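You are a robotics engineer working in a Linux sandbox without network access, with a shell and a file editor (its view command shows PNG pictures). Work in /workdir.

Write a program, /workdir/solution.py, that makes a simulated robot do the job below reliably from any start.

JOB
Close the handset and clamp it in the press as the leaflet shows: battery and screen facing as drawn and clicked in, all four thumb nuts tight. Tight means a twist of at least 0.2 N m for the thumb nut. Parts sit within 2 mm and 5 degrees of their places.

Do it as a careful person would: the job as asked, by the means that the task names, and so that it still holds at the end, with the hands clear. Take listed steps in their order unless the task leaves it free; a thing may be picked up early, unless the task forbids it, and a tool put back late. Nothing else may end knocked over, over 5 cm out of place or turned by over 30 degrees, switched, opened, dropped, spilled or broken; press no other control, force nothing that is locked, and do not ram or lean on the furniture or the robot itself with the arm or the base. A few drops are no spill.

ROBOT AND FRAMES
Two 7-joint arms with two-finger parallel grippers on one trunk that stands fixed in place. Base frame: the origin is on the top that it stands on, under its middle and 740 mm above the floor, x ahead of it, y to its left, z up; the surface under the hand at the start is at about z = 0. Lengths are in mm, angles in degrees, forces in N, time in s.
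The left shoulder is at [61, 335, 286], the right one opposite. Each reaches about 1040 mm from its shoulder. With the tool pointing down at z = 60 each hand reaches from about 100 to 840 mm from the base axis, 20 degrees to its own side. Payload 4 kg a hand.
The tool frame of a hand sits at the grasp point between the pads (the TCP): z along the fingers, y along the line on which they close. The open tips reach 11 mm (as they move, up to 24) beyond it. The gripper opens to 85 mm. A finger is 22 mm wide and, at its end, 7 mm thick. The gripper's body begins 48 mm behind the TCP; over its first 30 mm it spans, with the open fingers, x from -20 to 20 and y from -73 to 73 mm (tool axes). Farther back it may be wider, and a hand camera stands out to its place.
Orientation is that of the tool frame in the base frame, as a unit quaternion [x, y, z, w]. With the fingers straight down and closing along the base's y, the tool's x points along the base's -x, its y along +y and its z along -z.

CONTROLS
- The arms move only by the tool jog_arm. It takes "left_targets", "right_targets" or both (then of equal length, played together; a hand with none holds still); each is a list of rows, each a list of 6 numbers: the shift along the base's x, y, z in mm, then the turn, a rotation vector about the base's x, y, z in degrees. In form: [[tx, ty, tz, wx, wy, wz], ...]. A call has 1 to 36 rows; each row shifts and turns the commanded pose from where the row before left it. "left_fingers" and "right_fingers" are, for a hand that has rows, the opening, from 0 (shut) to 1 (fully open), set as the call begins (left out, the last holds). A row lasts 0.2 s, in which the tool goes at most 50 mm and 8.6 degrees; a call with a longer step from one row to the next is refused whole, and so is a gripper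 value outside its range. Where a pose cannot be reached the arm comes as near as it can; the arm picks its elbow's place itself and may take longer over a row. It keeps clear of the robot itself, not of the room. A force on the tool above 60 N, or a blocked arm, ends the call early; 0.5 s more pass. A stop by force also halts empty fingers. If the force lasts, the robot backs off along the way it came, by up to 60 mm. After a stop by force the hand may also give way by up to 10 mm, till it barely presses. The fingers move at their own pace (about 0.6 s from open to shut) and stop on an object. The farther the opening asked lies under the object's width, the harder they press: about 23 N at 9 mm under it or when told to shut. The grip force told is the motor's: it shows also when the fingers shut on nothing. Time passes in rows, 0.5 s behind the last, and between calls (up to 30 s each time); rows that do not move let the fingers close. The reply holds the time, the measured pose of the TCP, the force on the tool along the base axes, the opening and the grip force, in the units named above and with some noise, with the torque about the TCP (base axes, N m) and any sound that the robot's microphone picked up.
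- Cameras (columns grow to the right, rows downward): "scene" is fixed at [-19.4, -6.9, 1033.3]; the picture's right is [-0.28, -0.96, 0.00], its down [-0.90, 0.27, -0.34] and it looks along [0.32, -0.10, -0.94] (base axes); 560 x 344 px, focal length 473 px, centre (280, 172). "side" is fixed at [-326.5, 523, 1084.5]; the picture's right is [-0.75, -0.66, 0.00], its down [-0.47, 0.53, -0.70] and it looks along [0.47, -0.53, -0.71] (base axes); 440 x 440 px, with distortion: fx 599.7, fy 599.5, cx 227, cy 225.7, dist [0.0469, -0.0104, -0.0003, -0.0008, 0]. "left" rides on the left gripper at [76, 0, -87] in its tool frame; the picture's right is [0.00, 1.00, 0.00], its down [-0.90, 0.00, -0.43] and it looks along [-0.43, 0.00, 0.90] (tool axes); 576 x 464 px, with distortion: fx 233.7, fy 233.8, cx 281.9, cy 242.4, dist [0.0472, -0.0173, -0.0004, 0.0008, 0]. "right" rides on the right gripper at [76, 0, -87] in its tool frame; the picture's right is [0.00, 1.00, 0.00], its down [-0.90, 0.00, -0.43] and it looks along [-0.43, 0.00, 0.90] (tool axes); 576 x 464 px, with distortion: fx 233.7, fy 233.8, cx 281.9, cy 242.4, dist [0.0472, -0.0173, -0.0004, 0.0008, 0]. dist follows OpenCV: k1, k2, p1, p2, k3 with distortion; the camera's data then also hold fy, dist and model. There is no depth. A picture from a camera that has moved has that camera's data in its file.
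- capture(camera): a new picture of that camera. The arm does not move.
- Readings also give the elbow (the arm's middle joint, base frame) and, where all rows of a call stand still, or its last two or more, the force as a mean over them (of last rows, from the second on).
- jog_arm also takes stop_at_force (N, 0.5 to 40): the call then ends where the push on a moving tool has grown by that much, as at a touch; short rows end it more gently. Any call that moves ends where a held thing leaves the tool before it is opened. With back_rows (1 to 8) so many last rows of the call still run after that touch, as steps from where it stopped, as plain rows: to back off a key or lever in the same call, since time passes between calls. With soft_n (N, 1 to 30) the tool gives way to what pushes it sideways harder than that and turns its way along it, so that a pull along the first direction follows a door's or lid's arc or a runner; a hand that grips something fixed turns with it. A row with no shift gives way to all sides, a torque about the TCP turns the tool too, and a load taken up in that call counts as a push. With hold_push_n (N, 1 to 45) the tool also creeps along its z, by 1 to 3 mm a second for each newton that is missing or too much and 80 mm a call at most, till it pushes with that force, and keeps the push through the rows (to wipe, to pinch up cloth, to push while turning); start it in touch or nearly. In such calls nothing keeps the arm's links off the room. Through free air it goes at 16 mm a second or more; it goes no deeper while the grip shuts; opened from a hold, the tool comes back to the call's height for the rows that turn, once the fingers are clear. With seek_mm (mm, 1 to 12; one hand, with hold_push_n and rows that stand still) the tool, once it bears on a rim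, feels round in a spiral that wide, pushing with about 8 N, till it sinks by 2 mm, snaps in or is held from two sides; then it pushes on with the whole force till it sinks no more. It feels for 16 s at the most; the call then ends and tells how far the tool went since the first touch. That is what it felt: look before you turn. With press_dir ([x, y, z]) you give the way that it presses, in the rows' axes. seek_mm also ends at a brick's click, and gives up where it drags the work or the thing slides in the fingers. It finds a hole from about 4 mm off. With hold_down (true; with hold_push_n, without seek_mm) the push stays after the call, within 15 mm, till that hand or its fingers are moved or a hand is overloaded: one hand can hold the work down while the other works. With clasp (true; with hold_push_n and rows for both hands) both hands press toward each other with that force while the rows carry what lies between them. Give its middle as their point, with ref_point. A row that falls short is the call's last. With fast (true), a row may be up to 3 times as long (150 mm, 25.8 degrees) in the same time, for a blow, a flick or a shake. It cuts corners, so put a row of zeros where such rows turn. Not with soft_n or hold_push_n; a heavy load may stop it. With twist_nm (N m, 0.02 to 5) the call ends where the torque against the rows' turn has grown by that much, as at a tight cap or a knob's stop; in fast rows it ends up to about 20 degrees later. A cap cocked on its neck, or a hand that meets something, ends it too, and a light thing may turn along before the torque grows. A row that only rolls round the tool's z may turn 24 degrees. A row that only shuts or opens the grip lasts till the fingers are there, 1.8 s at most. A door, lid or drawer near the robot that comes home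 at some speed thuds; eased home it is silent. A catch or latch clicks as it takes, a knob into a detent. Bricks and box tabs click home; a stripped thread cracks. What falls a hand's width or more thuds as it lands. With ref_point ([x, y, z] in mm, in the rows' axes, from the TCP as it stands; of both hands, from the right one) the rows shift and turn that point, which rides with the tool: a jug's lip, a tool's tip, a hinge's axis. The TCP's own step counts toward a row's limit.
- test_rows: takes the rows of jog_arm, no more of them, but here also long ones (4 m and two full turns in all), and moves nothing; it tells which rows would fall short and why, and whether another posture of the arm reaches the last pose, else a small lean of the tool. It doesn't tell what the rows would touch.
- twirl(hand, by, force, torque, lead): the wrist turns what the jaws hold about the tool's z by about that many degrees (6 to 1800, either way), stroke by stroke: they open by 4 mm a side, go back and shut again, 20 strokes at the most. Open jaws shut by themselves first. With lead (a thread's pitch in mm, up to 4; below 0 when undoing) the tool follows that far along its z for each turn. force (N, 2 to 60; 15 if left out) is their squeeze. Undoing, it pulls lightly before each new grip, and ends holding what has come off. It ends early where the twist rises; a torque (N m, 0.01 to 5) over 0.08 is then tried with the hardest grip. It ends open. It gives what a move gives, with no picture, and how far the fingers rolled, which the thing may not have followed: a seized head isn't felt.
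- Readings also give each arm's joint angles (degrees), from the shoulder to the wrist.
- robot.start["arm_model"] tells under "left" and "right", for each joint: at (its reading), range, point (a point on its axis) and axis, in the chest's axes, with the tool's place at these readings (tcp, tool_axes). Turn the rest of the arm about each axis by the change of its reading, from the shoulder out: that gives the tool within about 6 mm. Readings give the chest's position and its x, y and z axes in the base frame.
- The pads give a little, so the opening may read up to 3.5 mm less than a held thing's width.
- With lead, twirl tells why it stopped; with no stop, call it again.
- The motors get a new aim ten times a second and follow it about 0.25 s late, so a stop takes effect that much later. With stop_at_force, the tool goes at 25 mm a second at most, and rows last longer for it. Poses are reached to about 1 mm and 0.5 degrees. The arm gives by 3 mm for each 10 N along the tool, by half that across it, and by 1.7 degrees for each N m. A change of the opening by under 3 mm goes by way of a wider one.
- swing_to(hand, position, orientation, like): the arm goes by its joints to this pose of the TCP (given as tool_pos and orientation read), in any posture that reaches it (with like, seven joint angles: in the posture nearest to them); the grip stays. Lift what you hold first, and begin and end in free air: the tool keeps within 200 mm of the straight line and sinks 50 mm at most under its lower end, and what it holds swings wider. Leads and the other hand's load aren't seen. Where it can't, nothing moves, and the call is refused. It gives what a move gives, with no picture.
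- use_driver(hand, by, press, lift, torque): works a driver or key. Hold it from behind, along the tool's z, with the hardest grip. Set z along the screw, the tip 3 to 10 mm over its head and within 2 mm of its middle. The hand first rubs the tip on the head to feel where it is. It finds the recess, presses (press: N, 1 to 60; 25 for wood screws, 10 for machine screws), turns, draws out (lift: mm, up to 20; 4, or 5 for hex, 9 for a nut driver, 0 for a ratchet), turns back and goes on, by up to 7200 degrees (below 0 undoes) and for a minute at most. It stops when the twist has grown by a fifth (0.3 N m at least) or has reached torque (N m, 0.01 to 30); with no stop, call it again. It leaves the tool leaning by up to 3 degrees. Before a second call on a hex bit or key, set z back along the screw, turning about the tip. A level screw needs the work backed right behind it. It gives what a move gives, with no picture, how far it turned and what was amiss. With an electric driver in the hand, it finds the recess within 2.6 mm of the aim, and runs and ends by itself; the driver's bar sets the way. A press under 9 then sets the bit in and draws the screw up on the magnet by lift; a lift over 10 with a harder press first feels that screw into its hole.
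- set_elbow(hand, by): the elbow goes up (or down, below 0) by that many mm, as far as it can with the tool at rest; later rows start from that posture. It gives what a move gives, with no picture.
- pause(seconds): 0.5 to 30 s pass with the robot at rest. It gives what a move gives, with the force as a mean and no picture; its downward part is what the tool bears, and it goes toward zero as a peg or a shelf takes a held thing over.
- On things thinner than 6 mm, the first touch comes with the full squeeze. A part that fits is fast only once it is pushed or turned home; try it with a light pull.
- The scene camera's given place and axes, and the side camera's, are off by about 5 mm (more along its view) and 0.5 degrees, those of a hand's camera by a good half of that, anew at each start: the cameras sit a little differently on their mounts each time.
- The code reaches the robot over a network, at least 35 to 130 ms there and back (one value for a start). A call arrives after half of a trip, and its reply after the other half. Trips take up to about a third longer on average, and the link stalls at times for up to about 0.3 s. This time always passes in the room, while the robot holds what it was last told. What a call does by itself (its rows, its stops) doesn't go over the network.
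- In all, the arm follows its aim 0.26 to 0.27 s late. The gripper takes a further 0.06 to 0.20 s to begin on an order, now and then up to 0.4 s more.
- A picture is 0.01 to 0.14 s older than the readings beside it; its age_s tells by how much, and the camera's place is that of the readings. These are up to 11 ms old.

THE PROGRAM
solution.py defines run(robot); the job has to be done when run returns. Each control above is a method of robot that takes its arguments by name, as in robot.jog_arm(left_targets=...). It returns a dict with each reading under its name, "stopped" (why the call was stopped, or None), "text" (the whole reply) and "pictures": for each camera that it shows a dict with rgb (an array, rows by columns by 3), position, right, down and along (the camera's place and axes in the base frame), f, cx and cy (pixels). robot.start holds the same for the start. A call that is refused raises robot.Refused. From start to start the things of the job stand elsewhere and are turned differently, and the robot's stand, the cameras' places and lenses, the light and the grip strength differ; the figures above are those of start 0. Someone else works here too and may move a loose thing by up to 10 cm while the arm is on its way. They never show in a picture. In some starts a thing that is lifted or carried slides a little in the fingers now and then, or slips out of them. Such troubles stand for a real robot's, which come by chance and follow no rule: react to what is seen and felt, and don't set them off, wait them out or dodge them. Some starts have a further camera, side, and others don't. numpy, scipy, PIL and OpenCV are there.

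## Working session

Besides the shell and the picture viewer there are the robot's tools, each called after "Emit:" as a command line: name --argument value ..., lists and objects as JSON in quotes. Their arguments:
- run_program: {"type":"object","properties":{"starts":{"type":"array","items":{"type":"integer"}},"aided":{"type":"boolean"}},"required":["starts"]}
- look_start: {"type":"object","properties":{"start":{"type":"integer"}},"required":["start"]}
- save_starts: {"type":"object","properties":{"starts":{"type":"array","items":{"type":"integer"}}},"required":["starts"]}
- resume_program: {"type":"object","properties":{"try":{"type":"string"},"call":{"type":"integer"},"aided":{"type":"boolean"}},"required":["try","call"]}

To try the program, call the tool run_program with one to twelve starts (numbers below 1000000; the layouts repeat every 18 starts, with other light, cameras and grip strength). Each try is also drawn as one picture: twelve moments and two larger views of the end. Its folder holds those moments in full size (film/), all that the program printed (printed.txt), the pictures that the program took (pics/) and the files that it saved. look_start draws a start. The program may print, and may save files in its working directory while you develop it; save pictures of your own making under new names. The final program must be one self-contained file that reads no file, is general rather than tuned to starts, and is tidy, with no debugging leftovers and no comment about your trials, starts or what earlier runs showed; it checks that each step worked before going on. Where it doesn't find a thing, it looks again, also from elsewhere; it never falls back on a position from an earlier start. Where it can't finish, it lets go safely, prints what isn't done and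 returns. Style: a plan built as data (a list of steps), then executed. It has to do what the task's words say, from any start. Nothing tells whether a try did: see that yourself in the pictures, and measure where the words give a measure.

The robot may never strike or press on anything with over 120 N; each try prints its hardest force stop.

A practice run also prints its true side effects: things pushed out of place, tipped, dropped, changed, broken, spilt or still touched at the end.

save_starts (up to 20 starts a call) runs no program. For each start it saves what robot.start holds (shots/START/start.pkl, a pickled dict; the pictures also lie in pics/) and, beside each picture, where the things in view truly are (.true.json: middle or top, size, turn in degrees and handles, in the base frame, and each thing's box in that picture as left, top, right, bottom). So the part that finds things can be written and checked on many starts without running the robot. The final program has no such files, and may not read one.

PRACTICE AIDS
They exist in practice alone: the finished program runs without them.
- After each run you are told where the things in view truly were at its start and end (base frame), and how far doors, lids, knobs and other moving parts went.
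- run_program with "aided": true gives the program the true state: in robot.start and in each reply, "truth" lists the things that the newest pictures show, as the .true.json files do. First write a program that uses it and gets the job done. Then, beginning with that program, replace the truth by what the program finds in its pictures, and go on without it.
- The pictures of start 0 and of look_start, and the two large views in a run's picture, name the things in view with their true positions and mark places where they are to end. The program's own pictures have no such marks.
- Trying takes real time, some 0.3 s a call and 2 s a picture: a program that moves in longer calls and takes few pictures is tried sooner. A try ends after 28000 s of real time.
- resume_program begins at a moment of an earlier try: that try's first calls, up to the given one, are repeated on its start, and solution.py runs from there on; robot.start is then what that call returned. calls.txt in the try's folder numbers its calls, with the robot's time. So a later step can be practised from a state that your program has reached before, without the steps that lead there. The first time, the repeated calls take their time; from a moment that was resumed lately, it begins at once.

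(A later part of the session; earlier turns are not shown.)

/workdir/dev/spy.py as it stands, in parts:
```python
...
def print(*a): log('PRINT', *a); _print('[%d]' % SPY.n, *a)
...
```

```bash
cd /workdir/dev; head -c 28000 d_job.py
```

```text
# ---------------------------------------------------------------- finding and handling

LOOSE = (BLUE_PAD, HANDSET, BATTERY, SCREEN, RED_PAD, PLATE, NUT, SLEEVE)
TOUR = [(-170, -300), (-170, -150), (-170, 0), (-120, 150), (-20, 290), (40, 150), (40, -150), (40, -300)]
ROUNDS = [  # where to look from, about the base: x, y, the hand's height and its twist
    [(*offset, 230, 0) for offset in TOUR],
    [(*offset, 170, 55) for offset in TOUR],
    [(*offset, 170, -55) for offset in TOUR] + [(0, 0, 170, twist) for twist in (-80, 0, 80)]]
MOUNT_PLAY = (4, 4, 6, 0.5, 0.5, 0.5)
GRIP_FORCE = 18         # N


class Worker:
    """The right arm, its camera, and what it knows of the bench."""

    def __init__(self, robot):
        self.robot, self.arm, self.idle, self.mount = robot, Arm(robot, "right"), Arm(robot, "left"), Mount()
        self.fixtures = TRUNK + [column(arm.chain.shoulder, 94, 340) for arm in (self.arm, self.idle)]
        self.base = None
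        self.seated = {}        # the parts on the press, by their places in the plan
        self.loose = []         # the parts that lie about
        self.doubts = []        # where a close look did not bear out what was seen from afar
        self.spots = []         # parts at the poses where they stood level before they were taken
        self.held = None        # the part in the fingers, at the pose where it was taken
        self.grip = None        # the tool's pose in that part's frame
        self.squeeze = 6        # how far under a part's width the fingers are told to close
        self.begin_step()

    def begin_step(self):
        self.setbacks, self.arm.snapped = 0, False
        self.tried = []         # the tool's poses in the grips tried so far
        self.fell_at = None     # where a part slipped out of the fingers

    @property
    def solids(self):
        parts = [self.base, *self.seated.values(), *self.loose] if self.base else []
        return self.fixtures + [solid for part in parts for solid in part.solids()]

    @property
    def deck(self):
        """The height of the base's top face."""
        return self.base.position[2] + BASE.size[2] / 2

    @property
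    def stack(self):
        """The height of the top of what lies between the guides."""
        return max([part.top for part in self.seated.values() if not part.shape.bore], default=self.deck)

    @property
    def in_hand(self):
        """The held part at its present pose."""
        return Part(self.held.shape, self.arm.pose @ inverse(self.grip))

    @property
    def in_doubt(self):
        """Whether a setback may have left the step's part in its place all the same."""
        return self.setbacks > 0 and not self.held

    @property
    def load(self):
        return apply(inverse(self.grip), hull_points(self.held.shape)) if self.held else ()

    def ranked(self, options, gap, retreat=raised):
        return ranked(options, self.arm.chain, hand_balls(gap), self.solids, retreat)

    def best(self, options, gap, retreat=raised):
        return next(self.ranked(options, gap, retreat), None)

    def go(self, pose, gap=None):
        self.arm.travel(pose, self.solids, gap, self.load)

    def look(self, at_load=False):
        self.arm.call("pause", seconds=0.5)
        picture = self.robot.capture(camera="right")["pictures"]["right"]
        return View(picture, self.arm.pose, self.arm.gap, self.mount, () if at_load else self.load)

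    def look_at(self, point, height, twist=0, beyond=0):
        """A list with a picture from above the point; it is empty if the hand cannot get there."""
        options = []
        for heading, offset in itertools.product(range(0, 360, 15), (-45, 0, 50, 100, 150)):
            tool = pointing((*point[:2], height), heading) @ frame((offset, 0, 0))
            options.append((abs(offset - beyond) / 10 + abs(self.arm.chain.twist(tool) - twist) / 8, tool))
        option = self.best(options, 85)
        with contextlib.suppress(Setback):
            if option:
                self.go(option[1], None if self.held else 85)
                return [self.look()]
        return []

    def make_room(self):
        """Take the left hand out of the way, and the right one into its working posture."""
        aside = self.idle.chain.shoulder + (240, 225, 45)
        heading = azimuth(self.idle.chain.wrist(pointing(aside, 0))) + self.idle.chain.twist(self.idle.pose)
        self.idle.move(pointing(aside, heading))
        self.arm.swing(pointing(self.arm.chain.shoulder + (260, -120, -35), -25))

    def find_press(self):
        """Find the base, and correct the camera's mount by looking at it from all round."""
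        for twist, y in itertools.product((0, 50, -50), (-450, -150, 130)):
            views = self.look_at((300, y), 250, twist)
            if views and (pose := base_in(views[0])) is not None:
                break
        else:
            raise Setback("the press is not to be seen")
        centre, error = pose[:3, 3], self.mount.error
        views = self.look_at(centre, 190, 0, -45) or views
        self.note_press(fit(BASE, pose, views, (10, 10, 0, 0, 0, 5), (8, 5, 3)))
        for twist in (100, 0, -100):
            views += self.look_at(centre, 105, twist, -45)
        pose = fit(BASE, self.base.pose, views, (5, 5, 0, 0, 0, 2), (12, 8, 5, 3), MOUNT_PLAY)
        views += self.look_at(centre + (-60, 190, 0), 230) + self.look_at(centre + (0, -190, 0), 230)
        self.note_press(fit(BASE, pose, views, (5, 5, 0, 0, 0, 2), (5, 3, 2, 1.5, 1.5), MOUNT_PLAY), views)
        if sum(support(BASE, self.base.pose, view) > 0.4 for view in views) < 3:
            self.mount.error = error
            raise Setback("the pictures of the press do not agree")

    def note_press(self, pose, views=()):
        """Take this as the base's pose; what sits on it goes along."""
        for part in self.seated.values():
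            part.pose = pose @ inverse(self.base.pose) @ part.pose
        self.base = Part(BASE, pose, views=list(views))

    def check_press(self):
        """Make sure that the base still stands where it was found; else find it anew."""
        def stands(view):
            pose = fit(BASE, known, [view], (3, 3, 0, 0, 0, 2), (3, 2, 1.5))
            return support(BASE, pose, view, 0.4) > 0.4 and norm(step_to(known, pose)[:3]) < 2.5

        known = self.base.pose
        if not stands(self.look()) and not any(map(stands, self.look_at(known[:3, 3], 190, 0, -45))):
            self.find_press()

    def chance(self, shape, point, anywhere=False):
        """How likely it is that a loose part of this shape lies at this point, from 0 to 1."""
        ahead, aside = point[:2] - self.base.position[:2]
        taken = [solid for solid in (self.fixtures if anywhere else self.solids) if slope(solid.pose) < 20]
        twins = [part.position for part in self.seated.values() if part.shape is shape and shape.bore]
        if (point[0] < -60 or ahead > 175 or not -330 < aside < (200 if shape.bore else 400)
                or any(solid.distance(np.r_[point[:2], solid.pose[2, 3]]) < 3 for solid in taken)
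                or any(norm(point[:2] - other[:2]) < 14 for other in twins)):
            return 0
        return 0.7 ** sum(norm(point[:2] - other[:2]) < 14 for other in self.doubts)

    def survey(self, views=(), needed=None):
        """Find the loose parts. While one is unsure, look again, lower and from other sides.

        The needed shape is looked for on top of other things as well, in the end or after a fall.
        """
        views, have = list(views), [part.shape for part in [*self.seated.values(), self.held] if part]
        for twist in (70, 0, -70) if self.fell_at is not None else ():
            views += self.look_at(self.fell_at, 130, twist, -45)
        self.loose, unsure = [], [shape for shape in LOOSE if have.count(shape) < shape.count]
        for stations in ROUNDS:
            for x, y, height, twist in stations + [(0, 0, 230, 0)] * (not views) if unsure else []:
                views += self.look_at(self.base.position[:2] + (x, y), height, twist)
            for shape in list(unsure):
                anywhere = shape is needed and (stations is ROUNDS[-1] or self.fell_at is not None)
                levels = (0, 5, 14, self.deck, 19, self.deck + GUIDE_TOP, self.stack) if anywhere else LOOKS[shape].levels
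                wanted = shape.count - have.count(shape)
                self.loose = [part for part in self.loose if part.shape is not shape]
                found = find(shape, views, wanted, functools.partial(self.chance, shape, anywhere=anywhere), levels)
                self.loose += found
                if sum(not part.lying or part.score > 0.4 and len(part.views) > 5 for part in found) == wanted:
                    unsure.remove(shape)

    def confirm(self, part):
        """Measure a loose part from close by."""
        shape, view = part.shape, self.look()
        levels = [level for level in LOOKS[shape].levels if abs(level - part.bottom) > 1] + [part.bottom]
        pose = measure(shape, part.pose, part.views + [view], levels).pose
        pose = fit(shape, pose, [view], (3, 3, 0, 0, 0, 0 if shape.bore and not part.lying else 3), (3, 2, 1.5))
        if score(shape, pose, view) < 0.25:
            self.doubts.append(part.position)
            raise Setback(f"the {shape.name} is not where it was seen")
        part.pose = pose

    def reach(self, part, tool):
        """Bring the open fingers down round a part, as far as what it lies on lets them go."""
        self.arm.move(backed(tool, 25))
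        short = self.arm.touch(tool, 6)
        if self.arm.reply["stopped"]:
            tool = backed(tool, max(short, 0))
            if part.shape.bite_of(inverse(part.pose) @ tool) < 0.8:
                raise Setback("the fingers met something on their way down")
        self.arm.settle(tool)

    def grasp(self, part, tool):
        self.reach(part, tool)
        miss = apply(inverse(tool), self.arm.pose[:3, 3]) * [1, 0, 1]       # the fingers centre it along y
        self.arm.fingers(part.shape.width - self.squeeze)
        self.held, self.grip = part, inverse(part.pose) @ tool @ frame(miss)
        self.check_grip()
        self.squeeze = np.clip(self.squeeze * GRIP_FORCE / max(self.arm.read("grasp_force"), 1), 5.5, 9)

    def repeats(self, tool):
        """How often a grip much like this one has been tried."""
        return sum(norm(tool[:3, 3] - old[:3, 3]) < 10 and abs(tool[:3, 1] @ old[:3, 1]) > 0.93 for old in self.tried)

    def pick(self, shape, suits):
        """Take up a loose part, if possible by a grip that suits what comes next."""
        if not any(part.shape is shape for part in self.loose):
            self.survey(needed=shape)
        parts = [part for part in self.loose if part.shape is shape]
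        options = [(cost + 60 * self.repeats(tool), tool, part) for each in parts for cost, tool, part in grips(each)]
        spare, options = itertools.tee(self.ranked(options, shape.opening, backed))
        options = (option for option in options
                   if self.repeats(option[1]) < 2 and suits(inverse(option[2].pose) @ option[1]))
        for _, tool, part in itertools.islice(itertools.chain(options, spare), 12):
            if self.arm.way(backed(tool, HOVER), self.solids, shape.opening):
                break
        else:
            self.doubts += [part.position for part in parts]
            raise Setback(f"no {shape.name} is to be seen within reach")
        self.tried.append(tool)
        grip = inverse(part.pose) @ tool
        if len(part.views) < 2 or slope(part.pose) > 1:
            for twist in (60, -60):
                part.views += self.look_at(part.position, 110, twist, -45)
        self.go(backed(tool, HOVER), shape.opening)
        self.confirm(part)
        self.grasp(part, part.pose @ grip)
        self.loose.remove(part)
        if slope(part.pose) < 1 and part.bottom < (15 if shape.flat else 7):
            self.spots.append(part)
        self.arm.move(raised(self.arm.pose, HOVER))

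    def check_grip(self):
        if abs(self.arm.gap - self.held.shape.width + 0.5) > 3:
            raise Setback(f"the fingers do not hold the {self.held.shape.name}")

    def gauge(self):
        """Measure how the part lies in the fingers; it may have slid."""
        self.check_grip()
        shape, view = self.held.shape, self.look(at_load=True)
        pinch = backed(view.tool, 5 - tip_depth(shape.width))
        play = (2, 0.2, 0.5, 0.2, 1, 0.2) if shape.bore else (3, 0.3, 1.5, 0.5, 3, 0.5)
        pose = fit(shape, view.tool @ inverse(self.grip), [view], play, axes=pinch)
        if support(shape, pose, view, 0.3) > 0.3:
            self.grip = inverse(pose) @ view.tool

    def placements(self, shape, grip, seats):
        """Yield the ways to put a part held by this grip on the seats, best first: (cost, tool, seat)."""
        options = []
        for (cost, seat), end, angle in itertools.product(seats, shape.ends, range(0, 360, shape.period)):
            pose = seat @ spin(angle) @ end
            tool = pose @ grip
            if tool[2, 2] < -0.5:
                options.append((cost + 150 * abs(tool[2, 1]), tool, pose))
        return self.ranked(options, shape.width + 8)

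    def bring(self, shape, seats, entry, most=55):
        """Fetch a part and hold it over one of the seats, each (cost, pose), its underside at the entry's height.

        The tool may lean at most so far. Returns the tool's pose for the part on that seat.
        """
        def suits(grip):
            return shape.askew(grip) <= most and next(self.placements(shape, grip, seats), None)

        for _ in range(4):
            if not self.held:
                self.pick(shape, suits)
            if option := suits(self.grip):
                self.go(raised(option[1], HOVER - 5))
                self.gauge()
                if shape.askew(self.grip) <= most:
                    tool = option[2] @ self.grip
                    over = raised(tool, max(entry - Part(shape, option[2]).bottom,
                                            self.stack + 3 - tips_level(tool, shape.width)))
                    self.arm.move(over)
                    self.arm.settle(over)
                    return tool
            self.set_aside()
        raise Setback(f"no grip brings the {shape.name} to its place")

    def lower(self, height, force=7, stride=3):
        """Go straight down until something bears. Returns how far above this height the tool is then."""
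        self.arm.touch(raised(self.arm.pose, height - 4 - self.arm.pose[2, 3]), force, stride)
        return self.arm.pose[2, 3] - height

    def seek(self):
        """Press lightly and feel round for the way in."""
        self.arm.jog(np.zeros((3, 6)), hold_push_n=5, seek_mm=4, press_dir=[0, 0, -1])

    def let_go(self):
        """Open the fingers and lift the hand."""
        self.check_grip()
        self.arm.fingers(self.held.shape.width + 8)
        self.held = None
        self.arm.move(raised(self.arm.pose, HOVER))

    def free_seats(self, shape):
        """Yield places to put a part down: (cost, pose). A round one may also lie, or stand on its head."""
        for number, spot in enumerate(self.spots):
            if spot.shape is shape and not shape.bore:
                yield 20 * number, spot.pose
            elif shape.bore and not spot.shape.flat and self.chance(shape, spot.position):
                for tilt, yaw in [(0, 0), (180, 0)] + [(90, yaw) for yaw in range(0, 360, 30)]:
                    rest = Part(shape, spin(yaw) @ frame(turn=(0, tilt, 0)))
                    yield tilt, frame((*spot.position[:2], spot.bottom - rest.bottom)) @ rest.pose

    def set_aside(self):
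        """Put the held part down where it can be taken with a better grip; failing that, where it lay."""
        def helps(tool, seat):
            part = Part(shape, seat)
            if shape.bore and tips_level(tool, shape.width) < part.bottom - 4.5:
                return False
            option = self.best(grips(part), shape.opening, backed)
            return option and shape.askew(inverse(seat) @ option[1]) < max(5.5, shape.askew(inverse(seat) @ FLIP) - 40)

        shape = self.held.shape
        options = (option for option in self.placements(shape, self.grip, self.free_seats(shape)) if helps(*option[1:]))
        option = next(options, None) or next(self.placements(shape, self.grip, [(0, self.held.pose)]), None)
        if option is None:
            raise Setback(f"there is no free spot for the {shape.name}")
        self.go(raised(option[1], HOVER))
        self.arm.move(raised(option[1], 14))
        if not -3 < self.lower(option[1][2, 3], 4) < 7:
            raise Setback(f"the {shape.name} did not come to rest where it should")
        self.let_go()
        self.loose.append(Part(shape, option[2]))

    def inspect(self, shape, seat, slack=2):
        """The part on this seat, as pictures place it, or None if it isn't seen there, give or take the slack."""
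        views, level = [], Part(shape, seat).bottom
        for twist in (None, 60, -60):
            views += self.look_at(seat[:3, 3], level + 75, twist) if twist else [self.look()]
            parts = [measure(shape, seat, views, [level])]
            if slack > 5:
                parts += find(shape, views, 1, lambda point: norm(point[:2] - seat[:2, 3]) < 30, [level + 3])
            part = max(parts, key=lambda part: part.score)
            error = step_to(seat, part.pose)
            if (part.score > 0.7 * LOOKS[shape].least and norm(error[:2]) < slack
                    and abs(error[2]) < 2 + slack / 2 and norm(error[3:]) < 3 + slack):
                return Part(shape, moved(seat, error * [1, 1, 0, 0, 0, 1]))
        return None

    def recover(self):
        """Get the hand clear and forget where the loose parts were. At every other setback, start afresh."""
        self.setbacks += 1
        self.arm.call("pause", seconds=1)
        if self.held and self.arm.gap < self.held.shape.width - 3.5:
            self.held, self.fell_at = None, self.arm.pose[:3, 3]
        if not self.held:
            self.arm.fingers(self.arm.gap + 10)
        if self.arm.pose[2, 3] < 130 and self.arm.touch(raised(self.arm.pose, HOVER), 10) > 20 and self.held:
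            self.let_go()
        if self.held and self.setbacks % 2 == 0:
            self.set_aside()
        self.loose = [] if not self.held else self.loose
        if self.base and not self.held:
            self.check_press()

    def withdraw(self):
        """Put down what is held, and take the hand away from the work."""
        with contextlib.suppress(Setback):
            if self.held:
                self.set_aside()
        with contextlib.suppress(Setback):
            self.go(pointing(self.arm.chain.shoulder + (240, -220, -20), -40))


# ---------------------------------------------------------------- the steps

def prepare(worker, step):
    worker.make_room()
    worker.find_press()
    worker.survey(worker.base.views)


def seat_of(worker, step):
    parts = [worker.base, *worker.seated.values()]
    return next(part.pose for part in parts if part.shape is step.on) @ frame(step.place)


def lay(worker, step, slack=2):
    """Lower a flat part between the guides, or the plate over the studs, till it or the fingertips bear."""
    shape, seat = step.shape, seat_of(worker, step)
    part = worker.in_doubt and worker.inspect(shape, seat, slack)
    if not part:
        entry = worker.deck + 3 + (STUD_TOP if shape is PLATE else GUIDE_TOP)
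        tool = raised(worker.bring(shape, [(0, raised(seat, 12))], entry), -12)
        proud = max(0, worker.stack - tips_level(tool, shape.width))
        short = worker.lower(tool[2, 3])
        for _ in range(2):
            if short > proud + 1.5:
                worker.seek()
                short = worker.lower(tool[2, 3])
        if not -2.5 < short < proud + 2.5:
            raise Setback(f"the {shape.name} did not go down into its place")
        worker.let_go()
        part = worker.inspect(shape, seat, slack)
    if not part:
        raise Setback(f"the {shape.name} is not seen in its place")
    worker.seated[step.place] = part


def click_in(worker, step):
    """Lay a part on the handset, slide and rub it till it clicks, and press on both its ends."""
    arm, seat, (length, _, thickness) = worker.arm, seat_of(worker, step), step.shape.size
    worker.seated.pop(step.place, None)
    lay(worker, step, slack=14)
    part, heading = worker.seated[step.place], azimuth(arm.pose[:3, 0])
    for along in (0, 0.3 * length, -0.3 * length):
        tool = pointing(apply(part.pose, (along, 0, thickness / 2 + tip_depth(0))), heading)
        arm.move(raised(tool, 12), gap=0)
        worker.lower(tool[2, 3] - 3, force=10, stride=1.5)
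        for radius in (1.5, 2.5, 3.5):
            if not arm.snapped and arm.pose[2, 3] > tool[2, 3] + 0.4:
                circle = np.diff(np.r_[[(0, 0, 0)], ring(radius, 0), [(radius, 0, 0), (0, 0, 0)]], axis=0)
                arm.jog(np.r_[[step_to(part.pose, seat) / 4] * 4, np.c_[circle, 0 * circle]], hold_push_n=6)
                part.pose = seat
        proud = arm.pose[2, 3] - tool[2, 3]
        arm.move(raised(arm.pose, 12))
    arm.move(raised(tool, HOVER))
    if proud > (1.2 if arm.snapped else 0.4):
        raise Setback(f"the {step.shape.name} did not click in")


def over_stud(worker, part):
    """Take the open fingers to above a part on its stud. Returns the tool's pose for gripping it."""
    opening = part.shape.width + 10
    option = worker.best(grips(part, 5), opening, backed)
    if option is None:
        raise Setback(f"the {part.shape.name} is out of reach")
    worker.go(backed(option[1], HOVER), opening)
    return option[1]


def feels_sleeve(worker, seat):
    """Whether the fingers, closing round a stud, find a sleeve on it."""
    sleeve = Part(SLEEVE, raised(seat, 8))
    tool = over_stud(worker, sleeve)
    worker.reach(sleeve, tool)
    worker.arm.fingers(SLEEVE.width - 5)
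    found = worker.arm.gap > SLEEVE.width - 2.5
    worker.arm.fingers(SLEEVE.width + 8)
    worker.arm.move(backed(tool, HOVER))
    return found


def slip_on(worker, step):
    """Slide a sleeve down a stud. Where the fingers have no room, it slides the last bit by itself."""
    seat, tip = seat_of(worker, step), worker.deck + STUD_TOP
    if not (worker.in_doubt and feels_sleeve(worker, seat)):
        height = worker.bring(SLEEVE, [(0, seat), (20, raised(seat, 16))], tip + 3)[2, 3]
        if worker.lower(height, force=4) > 3:
            worker.seek()
        if worker.in_hand.bottom > tip - 9:
            raise Setback("the sleeve did not go onto its stud")
        worker.let_go()
    worker.seated[step.place] = Part(SLEEVE, seat)
    worker.check_press()


def start_nut(worker, step):
    """Set a nut on a stud's tip and turn it until it withstands a light pull."""
    arm, seat, tip = worker.arm, seat_of(worker, step), worker.deck + STUD_TOP
    seat[2, 3] = tip - 1 + NUT.size[2] / 2
    if nut := worker.in_doubt and worker.inspect(NUT, seat, 3):
        worker.grasp(nut, over_stud(worker, nut))
    else:
        worker.lower(worker.bring(NUT, [(0, seat)], tip + 3, most=6)[2, 3] - 2, force=4)
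    worker.seek()
    arm.jog(np.tile(np.r_[0, 0, 0, 15 * arm.pose[:3, 2]], (6, 1)), hold_push_n=3)
    if arm.touch(raised(arm.pose, 5), 4, stride=0.7) < 2.5:
        raise Setback("the nut did not take the thread")
    worker.let_go()
    worker.seated[step.place] = Part(NUT, seat)


def screw_down(worker, step):
    """Turn a nut until it bears on the plate with the step's torque."""
    if step.place not in worker.seated:
        start_nut(worker, step)
    arm, nut, seat = worker.arm, worker.seated[step.place], seat_of(worker, step)
    worker.reach(nut, over_stud(worker, nut))
    tight = False
    for _ in range(5):
        if not tight:
            arm.call("twirl", hand="right", by=1080, lead=PITCH, torque=step.torque)
            tight = "rose to the torque" in arm.reply["text"]
            nut.pose[2, 3] = max(seat[2, 3], nut.pose[2, 3] - PITCH * abs(arm.reply["fingers rolled"]) / 360)
    arm.move(backed(arm.pose, HOVER))
    if not tight or nut.position[2] - seat[2, 3] > 1.5:
        raise Setback("the nut did not come tight on the plate")


# ---------------------------------------------------------------- the plan

@dataclass(frozen=True)
class Step:
    title: str
    action: Callable
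    shape: Shape = BASE
    on: Shape = BASE
    place: tuple = ()       # the part's middle in the frame of what it goes on
    torque: float = 0       # N m


PLAN = [
    Step("find the press and the parts", prepare),
    Step("lay the blue pad on the base", lay, BLUE_PAD, BASE, (0, 0, 10)),
    Step("lay the open handset on the pad", lay, HANDSET, BASE, (0, 0, 15.5)),
    Step("click the battery in", click_in, BATTERY, HANDSET, (-3.8, -7.8, -0.1)),
    Step("click the screen in", click_in, SCREEN, HANDSET, (0, 0, 4.1)),
    Step("lay the red pad on the screen", lay, RED_PAD, BASE, (0, 0, 24)),
    *[Step(f"put sleeve {number} on its stud", slip_on, SLEEVE, BASE, (*stud, 17.5))
      for number, stud in enumerate(STUDS, 1)],
    Step("lay the clear plate on", lay, PLATE, BASE, (0, 0, 31)),
    *[Step(f"{verb} nut {number}", screw_down, NUT, BASE, (*stud, 42.5), torque)
      for verb, torque in (("screw on", 0.08), ("tighten", 0.3)) for number, stud in enumerate(STUDS, 1)],
]
ATTEMPTS = 8


def carry_out(worker, step):
    worker.begin_step()
    while worker.setbacks < ATTEMPTS:
        try:
            step.action(worker, step)
            return True
        except Setback as setback:
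            print(f"{step.title}: {setback}")
            with contextlib.suppress(Setback):
                worker.recover()
    return False


def run(robot):
    worker = Worker(robot)
    to_do = list(PLAN)
    while to_do and carry_out(worker, to_do[0]):
        to_do.pop(0)
    worker.withdraw()
    print("Not done: " + "; ".join(step.title for step in to_do) if to_do else "The handset is closed and clamped.")
```

```bash
cd /workdir/dev; tail -c +28001 d_job.py; cat dbg.py spy.py truth.py mkres.py lg.sh vw.py ed.py mk.sh
```

```text
# ---- debugging hooks (development only)
import pickle, time, traceback
np.set_printoptions(precision=1, suppress=True, linewidth=220)
_log = None
def log(*a):
    global _log
    _log = _log or open('log.txt', 'w', buffering=1); _log.write(' '.join(map(str, a)) + '\n')
class Spy:
    def __init__(s, robot, quiet=False):
        s.r = robot; s.start = robot.start; s.Refused = robot.Refused; s.last = robot.start; s.n = 0; s.k = 0; s.quiet = quiet; s.t0 = time.time(); s.tag = ''; s.truth = None; s.worker = None
        pickle.dump({k: v for k, v in robot.start.items()}, open('start.pkl', 'wb'))
    def __getattr__(s, name):
        def f(**kw):
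            r = getattr(s.r, name)(**kw); s.n += 1
            if name == 'capture':
                p = dict(r['pictures'][kw['camera']]); p['jpg'] = cv2.imencode('.png', np.array(p.pop('rgb'))[:, :, ::-1])[1]
                p['read'] = {k: v for k, v in s.last.items() if k.startswith(('right', 'clock'))}; p['truth'] = r.get('truth'); p['tag'] = s.tag; s.truth = r.get('truth'); p['state'] = s.worker and s.dump(s.worker)
                pickle.dump(p, open('v%03d.pkl' % s.k, 'wb')); log('  #%d capture v%03d %s' % (s.n, s.k, s.tag)); s.k += 1
            elif 'clock' in r:
                if name == 'twirl' and not hasattr(Spy, 'told'): Spy.told = 1; log('KEYS', [k for k in r if not k.startswith(('left', 'right'))])
                s.last = r; h = 'left' if 'left_targets' in kw or kw.get('hand') == 'left' else 'right'
                P = np.eye(4); P[:3, :3] = Rotation.from_quat(r[h + '_orientation']).as_matrix(); t = tipping(-P[:3, 2])
                extra = [x[:110] for x in r['text'].split('\n') if not x.startswith(('left', 'right', 'clock', 'chest'))]
                opts = {k: (len(v) if k.endswith('targets') else round(v * 85) if k.endswith('fingers') else v) for k, v in kw.items() if k not in ('hand', 'position', 'orientation', 'like')}
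                if not s.quiet: log('  #%d %s %s t%.0f/%.0f %s h%.1f tilt%.1f gap%.1f F%s Tz%.2f J%s %s' % (s.n, name[:5], ' '.join('%s=%s' % (k.replace('right_', '')[:4], v) for k, v in opts.items()), r['clock'], time.time() - s.t0, r[h + '_tool_pos'], azimuth((frame(turn=-t) @ P)[:3, 0]), norm(t), r[h + '_finger_gap'], np.round(r[h + '_contact_force']).astype(int), r[h + '_ft_torque'][2], str(np.round(r[h + '_joint angles']).astype(int)) + ' E' + str(np.round(r[h + '_elbow']).astype(int)), ' | '.join(extra)))
            else: log('  #%d %s %s' % (s.n, name, r['text'][:200]))
            return r
        return f


# ---- development wrappers: log every step and compare with the truth
_run = run
def _truth(shape, point):
    T = [p for p in true_parts(SPY.truth or []) if p.shape is shape]
    return min(T, key=lambda p: norm(p.position - point)) if T else None
def _cmp(shape, pose):
    t = _truth(shape, pose[:3, 3])
    if t is None: return 'at %s slope %.1f' % (pose[:3, 3], slope(pose))
    if shape is PLATE: t.pose[2, 3] += 0
    return 'at %s slope %.1f err %s yaw %.1f ttilt %d' % (pose[:3, 3], slope(pose), pose[:3, 3] - t.position, 0 if shape.bore else (azimuth(pose[:3, 0]) - azimuth(t.pose[:3, 0]) + shape.period / 2) % shape.period - shape.period / 2, t.tilt)
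def _wrap(name, after=None):
    f = getattr(Worker, name)
    def g(w, *a, **k):
        old = SPY.tag; SPY.tag = name + ' ' + ' '.join(getattr(x, 'shape', x).name for x in a + (w.held,) if isinstance(x, (Shape, Part))); SPY.worker = w
        before = None if w.grip is None else w.grip.copy(); t = time.process_time()
        try: r = f(w, *a, **k)
        except Setback as e: log('SETBACK in', name, e); raise
        finally: SPY.tag = old
        if after: log('@', name, after(w, a, r, before), 'cpu %.1f' % (time.process_time() - t))
        return r
    setattr(Worker, name, g)
_wrap('find_press', lambda w, a, r, b: _cmp(BASE, w.base.pose) + ' mount %s sup %s' % (step_to(np.eye(4), w.mount.error), [round(float(support(BASE, w.base.pose, v)), 2) for v in w.base.views]))
_wrap('survey', lambda w, a, r, b: '\n' + '\n'.join('@    %s %s slope %.0f score %.2f n%d' % (p.shape.name, p.position, slope(p.pose), p.score, len(p.views)) for p in w.loose))
_wrap('confirm', lambda w, a, r, b: a[0].shape.name + ' ' + _cmp(a[0].shape, a[0].pose))
_wrap('gauge', lambda w, a, r, b: w.held.shape.name + ' change %s ' % step_to(inverse(b), inverse(w.grip)) + _cmp(w.held.shape, w.arm.pose @ inverse(w.grip)))
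_wrap('inspect', lambda w, a, r, b: a[0].name + (' off %s ' % step_to(a[1], r.pose) + _cmp(a[0], r.pose) if r else ' NOT SEEN'))
_wrap('lower', lambda w, a, r, b: 'short %.1f' % r)
_wrap('check_press', lambda w, a, r, b: '')
ATTEMPTS = 4
for _n in ('pick', 'bring', 'set_aside', 'recover'): _wrap(_n, lambda w, a, r, b: '')
_measure = measure
def measure(shape, pose, views, levels):
    p = _measure(shape, pose, views, levels)
    if SPY.tag.startswith('inspect'): log('@   measure score %.2f err %s' % (p.score, step_to(pose, p.pose)))
    return p
_carry = carry_out
def carry_out(worker, step):
    log('=== %s  (call %d, t %.0f)' % (step.title, SPY.n, SPY.last['clock'])); SPY.worker = worker
    pickle.dump(dump_state(worker, step), open('state%03d.pkl' % SPY.n, 'wb'))
    return _carry(worker, step)
def dump_state(w, step=None):
    P = lambda p: p and (p.shape.name, p.pose.copy())
    return dict(step=step and PLAN.index(step), base=P(w.base), seated={k: P(p) for k, p in w.seated.items()}, loose=[P(p) for p in w.loose], spots=[P(p) for p in w.spots], held=P(w.held), grip=w.grip, mount=w.mount.error)
_print = print
def print(*a): log('PRINT', *a); _print('[%d]' % SPY.n, *a)
def run(robot):
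    global SPY
    SPY = Spy(robot); SPY.dump = dump_state
    try: _run(SPY)
    except Exception: log(traceback.format_exc()); raise
NAMES = {'press base': BASE, 'blue silicone pad': BLUE_PAD, 'open handset': HANDSET, 'long battery': BATTERY, 'new screen': SCREEN, 'red silicone pad': RED_PAD, 'stop sleeve': SLEEVE, 'press plate': PLATE, 'thumb nut': NUT}
def true_parts(things):
    out = []
    for t in things:
        sh = NAMES.get(t['name'])
        if sh is None: continue
        x, y, z = t['centre']; b = t['foot_top_z'][0]; tilt = t.get('tilt', 0)
        if sh.bore and tilt > 60: pose = frame((x, y, z)) @ spin(t['yaw'] + 90) @ frame(turn=(0, 90, 0))
        elif sh.bore: pose = frame((x, y, b + sh.size[2] / 2 if tilt < 3 else z))
        else: pose = frame((x, y, b + sh.size[2] / 2)) @ spin(t['yaw'] + 90)
        p = Part(sh, pose); p.tilt = tilt; out.append(p)
    return out
"""mkres.py RUN STATEFILE [experiment.py]: solution.py that goes on from a saved state"""
import sys,pickle,base64,subprocess
sys.path.insert(0,'/workdir/dev')
run,sf=sys.argv[1:3]
st=pickle.load(open(f'/workdir/runs/{run}/start.pkl','rb')); state=pickle.load(open(f'/workdir/runs/{run}/{sf}.pkl','rb')); state=state.get('state',state)
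subprocess.run('./mk.sh a_core b_parts c_see d_job dbg truth spy',shell=True,cwd='/workdir/dev')
blob=base64.b64encode(pickle.dumps((st['arm_model'],state))).decode()
open('/workdir/solution.py','a').write(f'''
import base64
MODEL, STATE = pickle.loads(base64.b64decode("{blob}"))
SH = {{s.name: s for s in (BASE,) + LOOSE}}
def experiment(w):
    for step in PLAN[STATE['step']:{sys.argv[4] if len(sys.argv)>4 else ''}]:
        if not carry_out(w, step): break
    w.withdraw()
def _run(robot):
    robot.start['arm_model'] = MODEL
    w = Worker(robot); robot.worker = w; P = lambda p: p and Part(SH[p[0]], p[1])
    w.base, w.seated, w.loose = P(STATE['base']), {{k: P(p) for k, p in STATE['seated'].items()}}, [P(p) for p in STATE['loose']]
    w.spots, w.held, w.grip, w.mount.error = [P(p) if isinstance(p, tuple) else Part(SLEEVE, frame(p + [0, 0, 9.5])) for p in STATE['spots']], P(STATE['held']), STATE['grip'], STATE['mount']
    experiment(w)
'''+(open(sys.argv[3]).read() if len(sys.argv)>3 and sys.argv[3]!='-' else ''))
#!/bin/bash
# lg.sh run from to : compact log
awk -v a="#$2 " -v b="#$3 " 'index($0,a){f=1} index($0,b){exit} f' /workdir/runs/$1/log.txt | sed -E 's/ J\[[^]]*\] E\[[^]]*\]//; s/stopped in row ([0-9]+) \(right hand\): the force on the tool changed.*/STOP\1/; s/the right tool went since the first touch/went/; s/ cpu [0-9.]+$//; s/jog_a targ=/j/; s/ Tz-?[0-9.]+//' | grep -v "pause\|^@ pick\|^@ bring" | cut -c1-${4:-170}
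from ds import *
SH={s.name:s for s in (BASE,BLUE_PAD,HANDSET,BATTERY,SCREEN,RED_PAD,SLEEVE,PLATE,NUT)}
def rv(run,k):
    f=glob.glob(f'/workdir/runs/{run}/v{k:03d}.pkl')[0]; p=pic(f); m=Mount(); m.error=p['state']['mount']
    v=View(p,tool_of(p),p['read']['right_finger_gap'],m); v.tag=p['tag']; v.truth=p['truth']; v.state=p['state']; return v
def crop(v,point,half=110,k=3,items=()):
    im=draw(v,list(items),k,None,False); c=np.clip((v.project(np.array(point,float))*k).astype(int),half*k,np.array(im.shape[1::-1])-half*k)
    return im[c[1]-half*k:c[1]+half*k,c[0]-half*k:c[0]+half*k].copy()
exec(compile(open('/workdir/dev/d_job.py').read(),'/workdir/dev/d_job.py','exec'),globals())
class Fake:
    Refused=ValueError
    def __init__(s,run): s.start=pickle.load(open(f'/workdir/runs/{run}/start.pkl','rb'))
def worker(run,k):
    """worker as it was at picture k"""
    w=Worker(Fake(run)); p=pic(f'/workdir/runs/{run}/v{k:03d}.pkl'); S=p['state']; P=lambda p:p and Part(SH[p[0]],p[1])
    w.base,w.seated,w.loose=P(S['base']),{k:P(p) for k,p in S['seated'].items()},[P(p) for p in S['loose']]
    w.spots,w.held,w.grip,w.mount.error=[P(p) if isinstance(p,tuple) else Part(SLEEVE,frame(p+[0,0,9.5])) for p in S['spots']],P(S['held']),S['grip'],S['mount']; w.arm.reply=p['read']; return w
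def desc(w,T): t=tipping(-T[:3,2]); return '%s h%.0f tilt%.0f tw%.0f J%s'%(T[:3,3].round(),azimuth((frame(turn=-t)@T)[:3,0]),norm(t),w.arm.chain.twist(T),None if (j:=w.arm.chain.solve(T)) is None else j.round())
def sub(f,a,b):
    s=open(f).read(); assert s.count(a)==1,(f,s.count(a),a); open(f,'w').write(s.replace(a,b))
def span(f,a,b,new):
    s=open(f).read(); i=s.index(a); j=s.index(b,i) if b else len(s); open(f,'w').write(s[:i]+new+s[j:])
#!/bin/bash
# mk.sh parts... -> solution.py
cd /workdir/dev; for f in "$@"; do cat $f.py; echo; echo; done > ../solution.py; python -m py_compile ../solution.py
```

```bash
cd /workdir/dev; ls ../runs/023_start0/state* ../runs/023_start12/state* | xargs -n1 basename | tr '\n' ' '; python mkres.py 023_start0 state293 - 10; grep -n "===" ../runs/023_start0/log.txt
```

```text
state000.pkl state111.pkl state129.pkl state150.pkl state180.pkl state208.pkl state227.pkl state250.pkl state272.pkl state293.pkl state000.pkl state109.pkl state131.pkl state157.pkl state194.pkl state223.pkl state242.pkl state268.pkl state292.pkl state312.pkl 1:=== find the press and the parts  (call 0, t 0)
129:=== lay the blue pad on the base  (call 111, t 181)
155:=== lay the open handset on the pad  (call 129, t 229)
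184:=== click the battery in  (call 150, t 250)
225:=== click the screen in  (call 180, t 290)
264:=== lay the red pad on the screen  (call 208, t 324)
291:=== put sleeve 1 on its stud  (call 227, t 343)
321:=== put sleeve 2 on its stud  (call 250, t 370)
350:=== put sleeve 3 on its stud  (call 272, t 394)
378:=== put sleeve 4 on its stud  (call 293, t 424)
```

Emit:
resume_program --try "023_start0" --call 293 --aided true

```text
start 0: the program ran to its end; ended at 710 s after 191 calls; force stops 0; side effects: none; picture: runs/031_start0/film.png
truly, at the start (base frame, mm): press base middle [345.0, -105.0, 25.0], turned -90.0 degrees; blue silicone pad middle [278.0, 20.0, 16.0], turned -87.0 degrees; red silicone pad middle [420.0, 118.0, 17.0], turned -87.0 degrees; open handset middle [425.0, 28.0, 17.0], turned -87.0 degrees; press plate middle [403.0, -300.0, 22.0], turned -99.0 degrees; stop sleeve middle [262.0, -195.0, 15.0], turned -117.0 degrees; stop sleeve middle [194.0, -283.0, 7.0], turned 82.0 degrees; stop sleeve middle [286.0, -304.0, 15.0], turned 47.0 degrees; stop sleeve middle [447.0, -417.0, 10.0], turned -161.0 degrees; long battery middle [342.0, 188.0, 16.0], turned -87.0 degrees; new screen middle [273.0, 110.0, 16.0], turned -87.0 degrees; thumb nut middle [225.0, -401.0, 13.0], turned 144.0 degrees; thumb nut middle [106.0, -137.0, 8.0], turned -44.0 degrees; thumb nut middle [169.0, -84.0, 8.0], turned 9.0 degrees; thumb nut middle [147.0, -311.0, 8.0], turned 63.0 degrees; leaflet middle [614.0, -105.0, 133.0], turned -90.0 degrees
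truly, at the end (base frame, mm): press base middle [345.0, -105.0, 25.0], turned -90.0 degrees; blue silicone pad middle [345.0, -105.0, 18.0], turned -90.0 degrees; red silicone pad middle [345.0, -105.0, 32.0], turned -90.0 degrees; open handset middle [345.0, -105.0, 23.0], turned -90.0 degrees; press plate middle [403.0, -300.0, 22.0], turned -99.0 degrees; stop sleeve middle [294.0, -153.0, 26.0], turned -53.0 degrees; stop sleeve middle [194.0, -283.0, 7.0], turned 82.0 degrees; stop sleeve middle [293.0, -57.0, 26.0], turned 139.0 degrees; stop sleeve middle [397.0, -57.0, 26.0], turned -65.0 degrees; long battery middle [341.0, -113.0, 24.0], turned -90.0 degrees; new screen middle [345.0, -105.0, 28.0], turned -90.0 degrees; thumb nut middle [225.0, -401.0, 13.0], turned 144.0 degrees; thumb nut middle [106.0, -137.0, 8.0], turned -44.0 degrees; thumb nut middle [169.0, -84.0, 8.0], turned 9.0 degrees; thumb nut middle [147.0, -311.0, 8.0], turned 63.0 degrees; grey cloth tray middle [350.0, -640.0, 15.0], turned -90.0 degrees
[12] put sleeve 4 on its stud: the fingers met something on their way down
[69] put sleeve 4 on its stud: the fingers met something on their way down
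[126] put sleeve 4 on its stud: the fingers met something on their way down
[181] put sleeve 4 on its stud: the fingers met something on their way down
```

```bash
cd /workdir/dev; ./lg.sh 031_start0 1 16 220; grep "@ confirm" ../runs/031_start0/log.txt; ./lg.sh 031_start0 64 71 200; ./lg.sh 031_start0 121 128 200;  ./lg.sh 031_start0 176 183 200
```

```text
  #1 j4 fing=85 t426/3 [216.5, -186.9, 109.4] h74.9 tilt0.2 gap85.2 F[0 0 0] 
  #3 capture v000 pick sleeve
  #4 j14 fing=85 t431/7 [280.8, -331.4, 109.6] h-30.2 tilt0.3 gap85.2 F[0 0 0] 
  #6 capture v001 pick sleeve
  #7 j27 fing=32 t438/14 [247.2, -269.7, 52.3] h159.8 tilt54.6 gap32.0 F[0 1 2] 
  #8 set_e by=300 t440/15 [247.2, -269.6, 52.4] h159.6 tilt54.7 gap32.0 F[-1  0  0] 
  #10 capture v002 confirm sleeve
@ confirm sleeve at [ 193.4 -282.9    7.4] slope 87.2 err [-0.6  0.1  0.4] yaw 0.0 ttilt 90
  #11 j1 t442/18 [227.2, -273.3, 37.3] h160.7 tilt54.9 gap32.0 F[0 0 0] 
  #12 j5 stop=6 t443/20 [225.2, -273.8, 36.0] h160.5 tilt54.8 gap32.0 F[0 0 1] STOP3
SETBACK in pick the fingers met something on their way down
SETBACK in bring the fingers met something on their way down
PRINT put sleeve 4 on its stud: the fingers met something on their way down
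  #14 j1 fing=42 t446/24 [224.9, -274.7, 36.3] h160.7 tilt55.0 gap41.9 F[-2  0  3] 
  #15 j10 stop=10 t449/27 [227.1, -273.7, 84.8] h160.4 tilt54.5 gap41.9 F[0 0 0] 
@ confirm sleeve at [ 193.4 -282.9    7.4] slope 87.2 err [-0.6  0.1  0.4] yaw 0.0 ttilt 90 cpu 0.1
@ confirm sleeve at [ 193.  -283.2    6.5] slope 86.2 err [-1.  -0.2 -0.5] yaw 0.0 ttilt 90 cpu 0.1
@ confirm sleeve at [ 193.1 -283.1    6.5] slope 86.3 err [-0.9 -0.1 -0.5] yaw 0.0 ttilt 90 cpu 0.1
@ confirm sleeve at [ 192.9 -283.5    6.5] slope 86.2 err [-1.1 -0.5 -0.5] yaw 0.0 ttilt 90 cpu 0.1
  #64 j21 fing=32 t519/101 [241.6, -311.2, 49.5] h-175.2 tilt54.9 gap32.4 F[0 0 0] 
  #65 set_e by=300 t521/103 [241.1, -311.0, 49.5] h-175.2 tilt54.9 gap32.4 F[0 0 0] 
  #67 capture v016 confirm sleeve
@ confirm sleeve at [ 193.  -283.2    6.5] slope 86.2 err [-1.  -0.2 -0.5] yaw 0.0 ttilt 90
  #68 j1 t523/106 [222.6, -301.5, 36.7] h-175.6 tilt55.3 gap32.4 F[ 0  0 -1] 
  #69 j5 stop=6 t524/107 [223.0, -301.8, 36.2] h-175.6 tilt55.3 gap32.4 F[1 0 1] STOP2
SETBACK in pick the fingers met something on their way down
SETBACK in bring the fingers met something on their way down
PRINT put sleeve 4 on its stud: the fingers met something on their way down
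  #121 capture v029 pick sleeve
  #122 j21 fing=32 t607/194 [237.0, -310.9, 53.0] h-175.6 tilt53.6 gap32.6 F[0 0 0] 
  #124 capture v030 confirm sleeve
@ confirm sleeve at [ 193.1 -283.1    6.5] slope 86.3 err [-0.9 -0.1 -0.5] yaw 0.0 ttilt 90
  #125 j1 t609/197 [224.8, -302.0, 36.3] h-175.3 tilt55.7 gap32.6 F[0 0 1] 
  #126 j6 stop=6 t610/198 [224.7, -302.5, 36.1] h-175.6 tilt55.6 gap32.6 F[ 0 -1  0] STOP2
SETBACK in pick the fingers met something on their way down
SETBACK in bring the fingers met something on their way down
PRINT put sleeve 4 on its stud: the fingers met something on their way down
  #176 j27 fing=32 t690/278 [246.4, -266.4, 51.8] h160.4 tilt54.5 gap31.7 F[0 1 0] 
  #177 set_e by=300 t692/279 [246.2, -266.6, 51.9] h160.3 tilt54.4 gap31.7 F[0 0 0] 
  #179 capture v044 confirm sleeve
@ confirm sleeve at [ 192.9 -283.5    6.5] slope 86.2 err [-1.1 -0.5 -0.5] yaw 0.0 ttilt 90
  #180 j1 t694/281 [227.5, -274.1, 36.0] h159.8 tilt55.8 gap31.7 F[0 0 0] 
  #181 j5 stop=6 t695/283 [227.8, -273.5, 36.0] h159.8 tilt55.8 gap31.7 F[1 0 1] STOP2
SETBACK in pick the fingers met something on their way down
SETBACK in bring the fingers met something on their way down
PRINT put sleeve 4 on its stud: the fingers met something on their way down
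```

```bash
cd /workdir/dev; grep -E "#(7|8|11|12|13|14|15) " ../runs/031_start0/log.txt | cut -c1-330; ls ../runs/031_start0/film
```

```text
  #7 jog_a targ=27 fing=32 t438/14 [247.2, -269.7, 52.3] h159.8 tilt54.6 gap32.0 F[0 1 2] Tz0.03 J[ -8  64 -40 105  24  81 110] E[ 434 -390  471] 
  #8 set_e by=300 t440/15 [247.2, -269.6, 52.4] h159.6 tilt54.7 gap32.0 F[-1  0  0] Tz-0.04 J[  8  56 -14 105   8  75 131] E[ 405 -289  520] 
  #11 jog_a targ=1 t442/18 [227.2, -273.3, 37.3] h160.7 tilt54.9 gap32.0 F[0 0 0] Tz-0.01 J[  8  58 -14 109   8  70 132] E[ 413 -282  510] 
  #12 jog_a targ=5 stop=6 t443/20 [225.2, -273.8, 36.0] h160.5 tilt54.8 gap32.0 F[0 0 1] Tz0.02 J[  8  58 -14 109   8  70 132] E[ 412 -283  512] stopped in row 3 (right hand): the force on the tool changed by as much as was asked; the commanded pose now l
  #13 pause seco=1 t445/23 [225.2, -273.8, 35.9] h160.5 tilt54.8 gap32.0 F[-2  0  2] Tz-0.01 J[  8  58 -14 109   8  70 132] E[ 412 -283  512] 
  #14 jog_a targ=1 fing=42 t446/24 [224.9, -274.7, 36.3] h160.7 tilt55.0 gap41.9 F[-2  0  3] Tz0.01 J[  8  58 -14 109   9  70 131] E[ 412 -283  512] 
  #15 jog_a targ=10 stop=10 t449/27 [227.1, -273.7, 84.8] h160.4 tilt54.5 gap41.9 F[0 0 0] Tz-0.02 J[  7  51 -15 110   8  75 131] E[ 386 -291  551] 
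00_0s.png
01_28s.png
02_55s.png
03_108s.png
04_151s.png
05_212s.png
06_250s.png
07_310s.png
08_386s.png
09_479s.png
10_596s.png
11_710s.png
```

View /workdir/runs/031_start0/film.png

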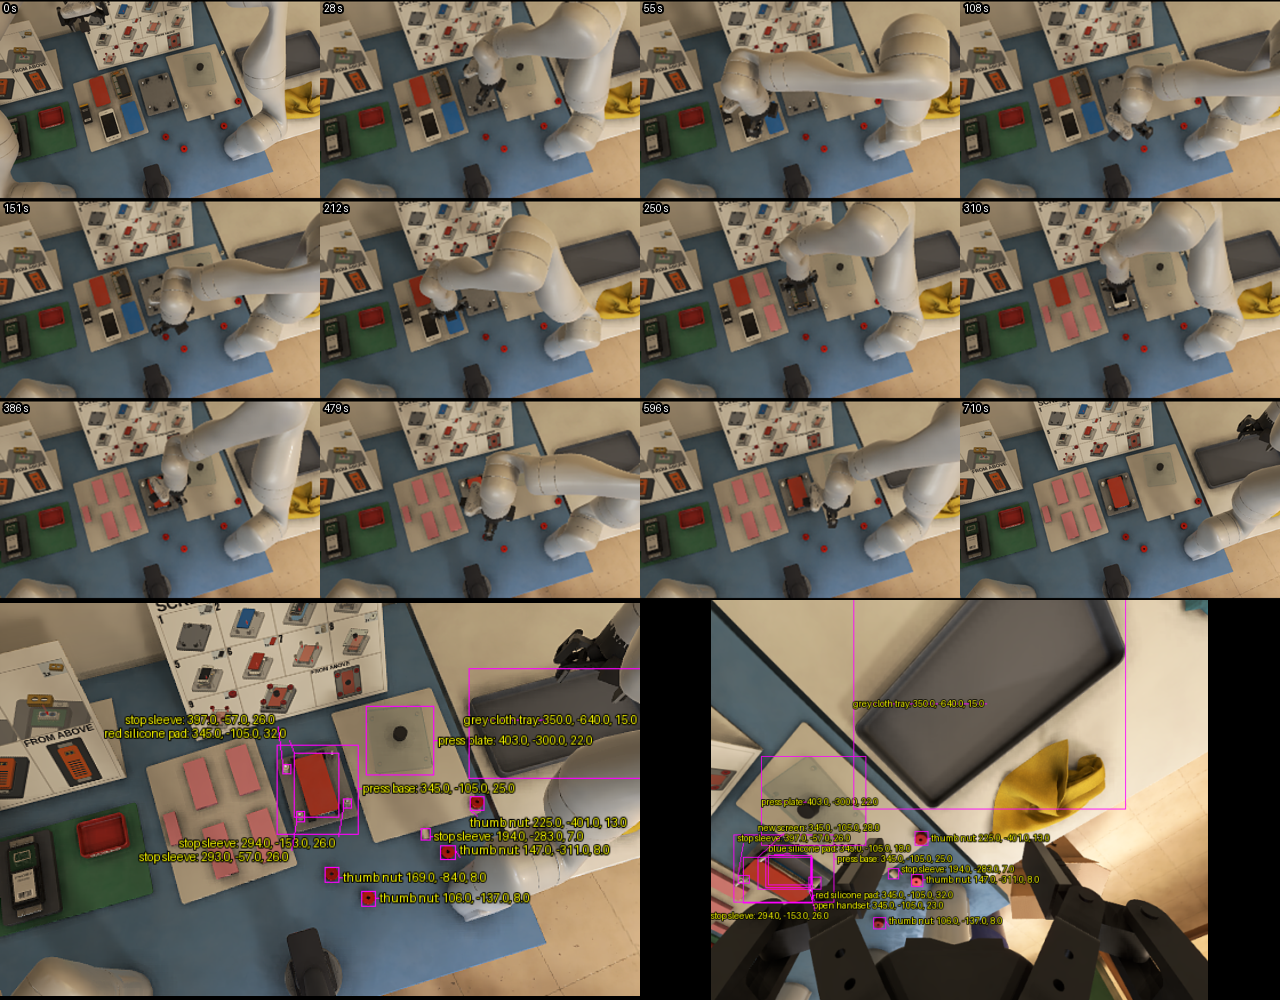

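```bash
cd /workdir/dev; sed -n '303,307p' ../runs/031_start0/calls.txt | cut -c1-250
cat > ../solution.py <<'E'
import numpy as np, pickle
def run(robot):
    out={}
    for c in ('scene','side','left','right'):
        try: out[c]=robot.capture(camera=c)['pictures'][c]
        except Exception as e: print(c,e)
    pickle.dump(out,open('pp.pkl','wb'))
    for k in range(6):
        r=robot.jog_arm(right_targets=[[0,0,-0.7,0,0,0],[0]*6,[0]*6,[0]*6])
        print(r['right_tool_pos'],r['right_contact_force'],r['right_ft_torque'])
E
```

```text
303 441.4 s capture
304 442.2 s jog_arm
305 443.4 s jog_arm
306 444.9 s pause
307 445.9 s jog_arm
```

Emit:
resume_program --try "031_start0" --call 305

```text
start 0: the program ran to its end; ended at 452 s after 10 calls; force stops 0; side effects: sp right is still touched; picture: runs/032_start0/film.png
truly, at the start (base frame, mm): press base middle [345.0, -105.0, 25.0], turned -90.0 degrees; blue silicone pad middle [278.0, 20.0, 16.0], turned -87.0 degrees; red silicone pad middle [420.0, 118.0, 17.0], turned -87.0 degrees; open handset middle [425.0, 28.0, 17.0], turned -87.0 degrees; press plate middle [403.0, -300.0, 22.0], turned -99.0 degrees; stop sleeve middle [262.0, -195.0, 15.0], turned -117.0 degrees; stop sleeve middle [194.0, -283.0, 7.0], turned 82.0 degrees; stop sleeve middle [286.0, -304.0, 15.0], turned 47.0 degrees; stop sleeve middle [447.0, -417.0, 10.0], turned -161.0 degrees; long battery middle [342.0, 188.0, 16.0], turned -87.0 degrees; new screen middle [273.0, 110.0, 16.0], turned -87.0 degrees; thumb nut middle [225.0, -401.0, 13.0], turned 144.0 degrees; thumb nut middle [106.0, -137.0, 8.0], turned -44.0 degrees; thumb nut middle [169.0, -84.0, 8.0], turned 9.0 degrees; thumb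 nut middle [147.0, -311.0, 8.0], turned 63.0 degrees; leaflet middle [614.0, -105.0, 133.0], turned -90.0 degrees
truly, at the end (base frame, mm): press base middle [345.0, -105.0, 25.0], turned -90.0 degrees; blue silicone pad middle [345.0, -105.0, 18.0], turned -90.0 degrees; red silicone pad middle [345.0, -105.0, 32.0], turned -90.0 degrees; open handset middle [345.0, -105.0, 23.0], turned -90.0 degrees; press plate middle [403.0, -300.0, 22.0], turned -99.0 degrees; stop sleeve middle [294.0, -153.0, 26.0], turned -53.0 degrees; stop sleeve middle [194.0, -283.0, 7.0], turned 82.0 degrees; stop sleeve middle [293.0, -57.0, 26.0], turned 139.0 degrees; stop sleeve middle [397.0, -57.0, 26.0], turned -65.0 degrees; new screen middle [345.0, -105.0, 28.0], turned -90.0 degrees; thumb nut middle [225.0, -401.0, 12.0], turned 144.0 degrees; thumb nut middle [106.0, -137.0, 8.0], turned -44.0 degrees; thumb nut middle [169.0, -84.0, 8.0], turned 9.0 degrees; thumb nut middle [147.0, -311.0, 8.0], turned 63.0 degrees; parts board middle [353.0, -295.0, 2.0], turned -90.0 degrees; clamped phone middle [325.0, 470.0, 19.0], turned -90.0 degrees
[225.2, -273.6, 36.2] [-0.2, 0.5, 3.2] [0.02, 0.01, 0.01]
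[225.3, -273.6, 36.1] [-1.7, 1.6, 3.7] [0.08, 0.08, 0.03]
[225.3, -273.5, 36.0] [-1.6, 1.4, 5.8] [0.07, 0.09, -0.04]
[225.3, -273.5, 35.9] [-1.1, 0.7, 6.1] [0.08, 0.07, 0.01]
[225.0, -272.8, 35.1] [0.5, 1.6, 7.7] [0.12, 0.09, 0.02]
[225.0, -272.7, 35.1] [-1.3, 2.2, 7.6] [0.14, 0.08, -0.09]
```

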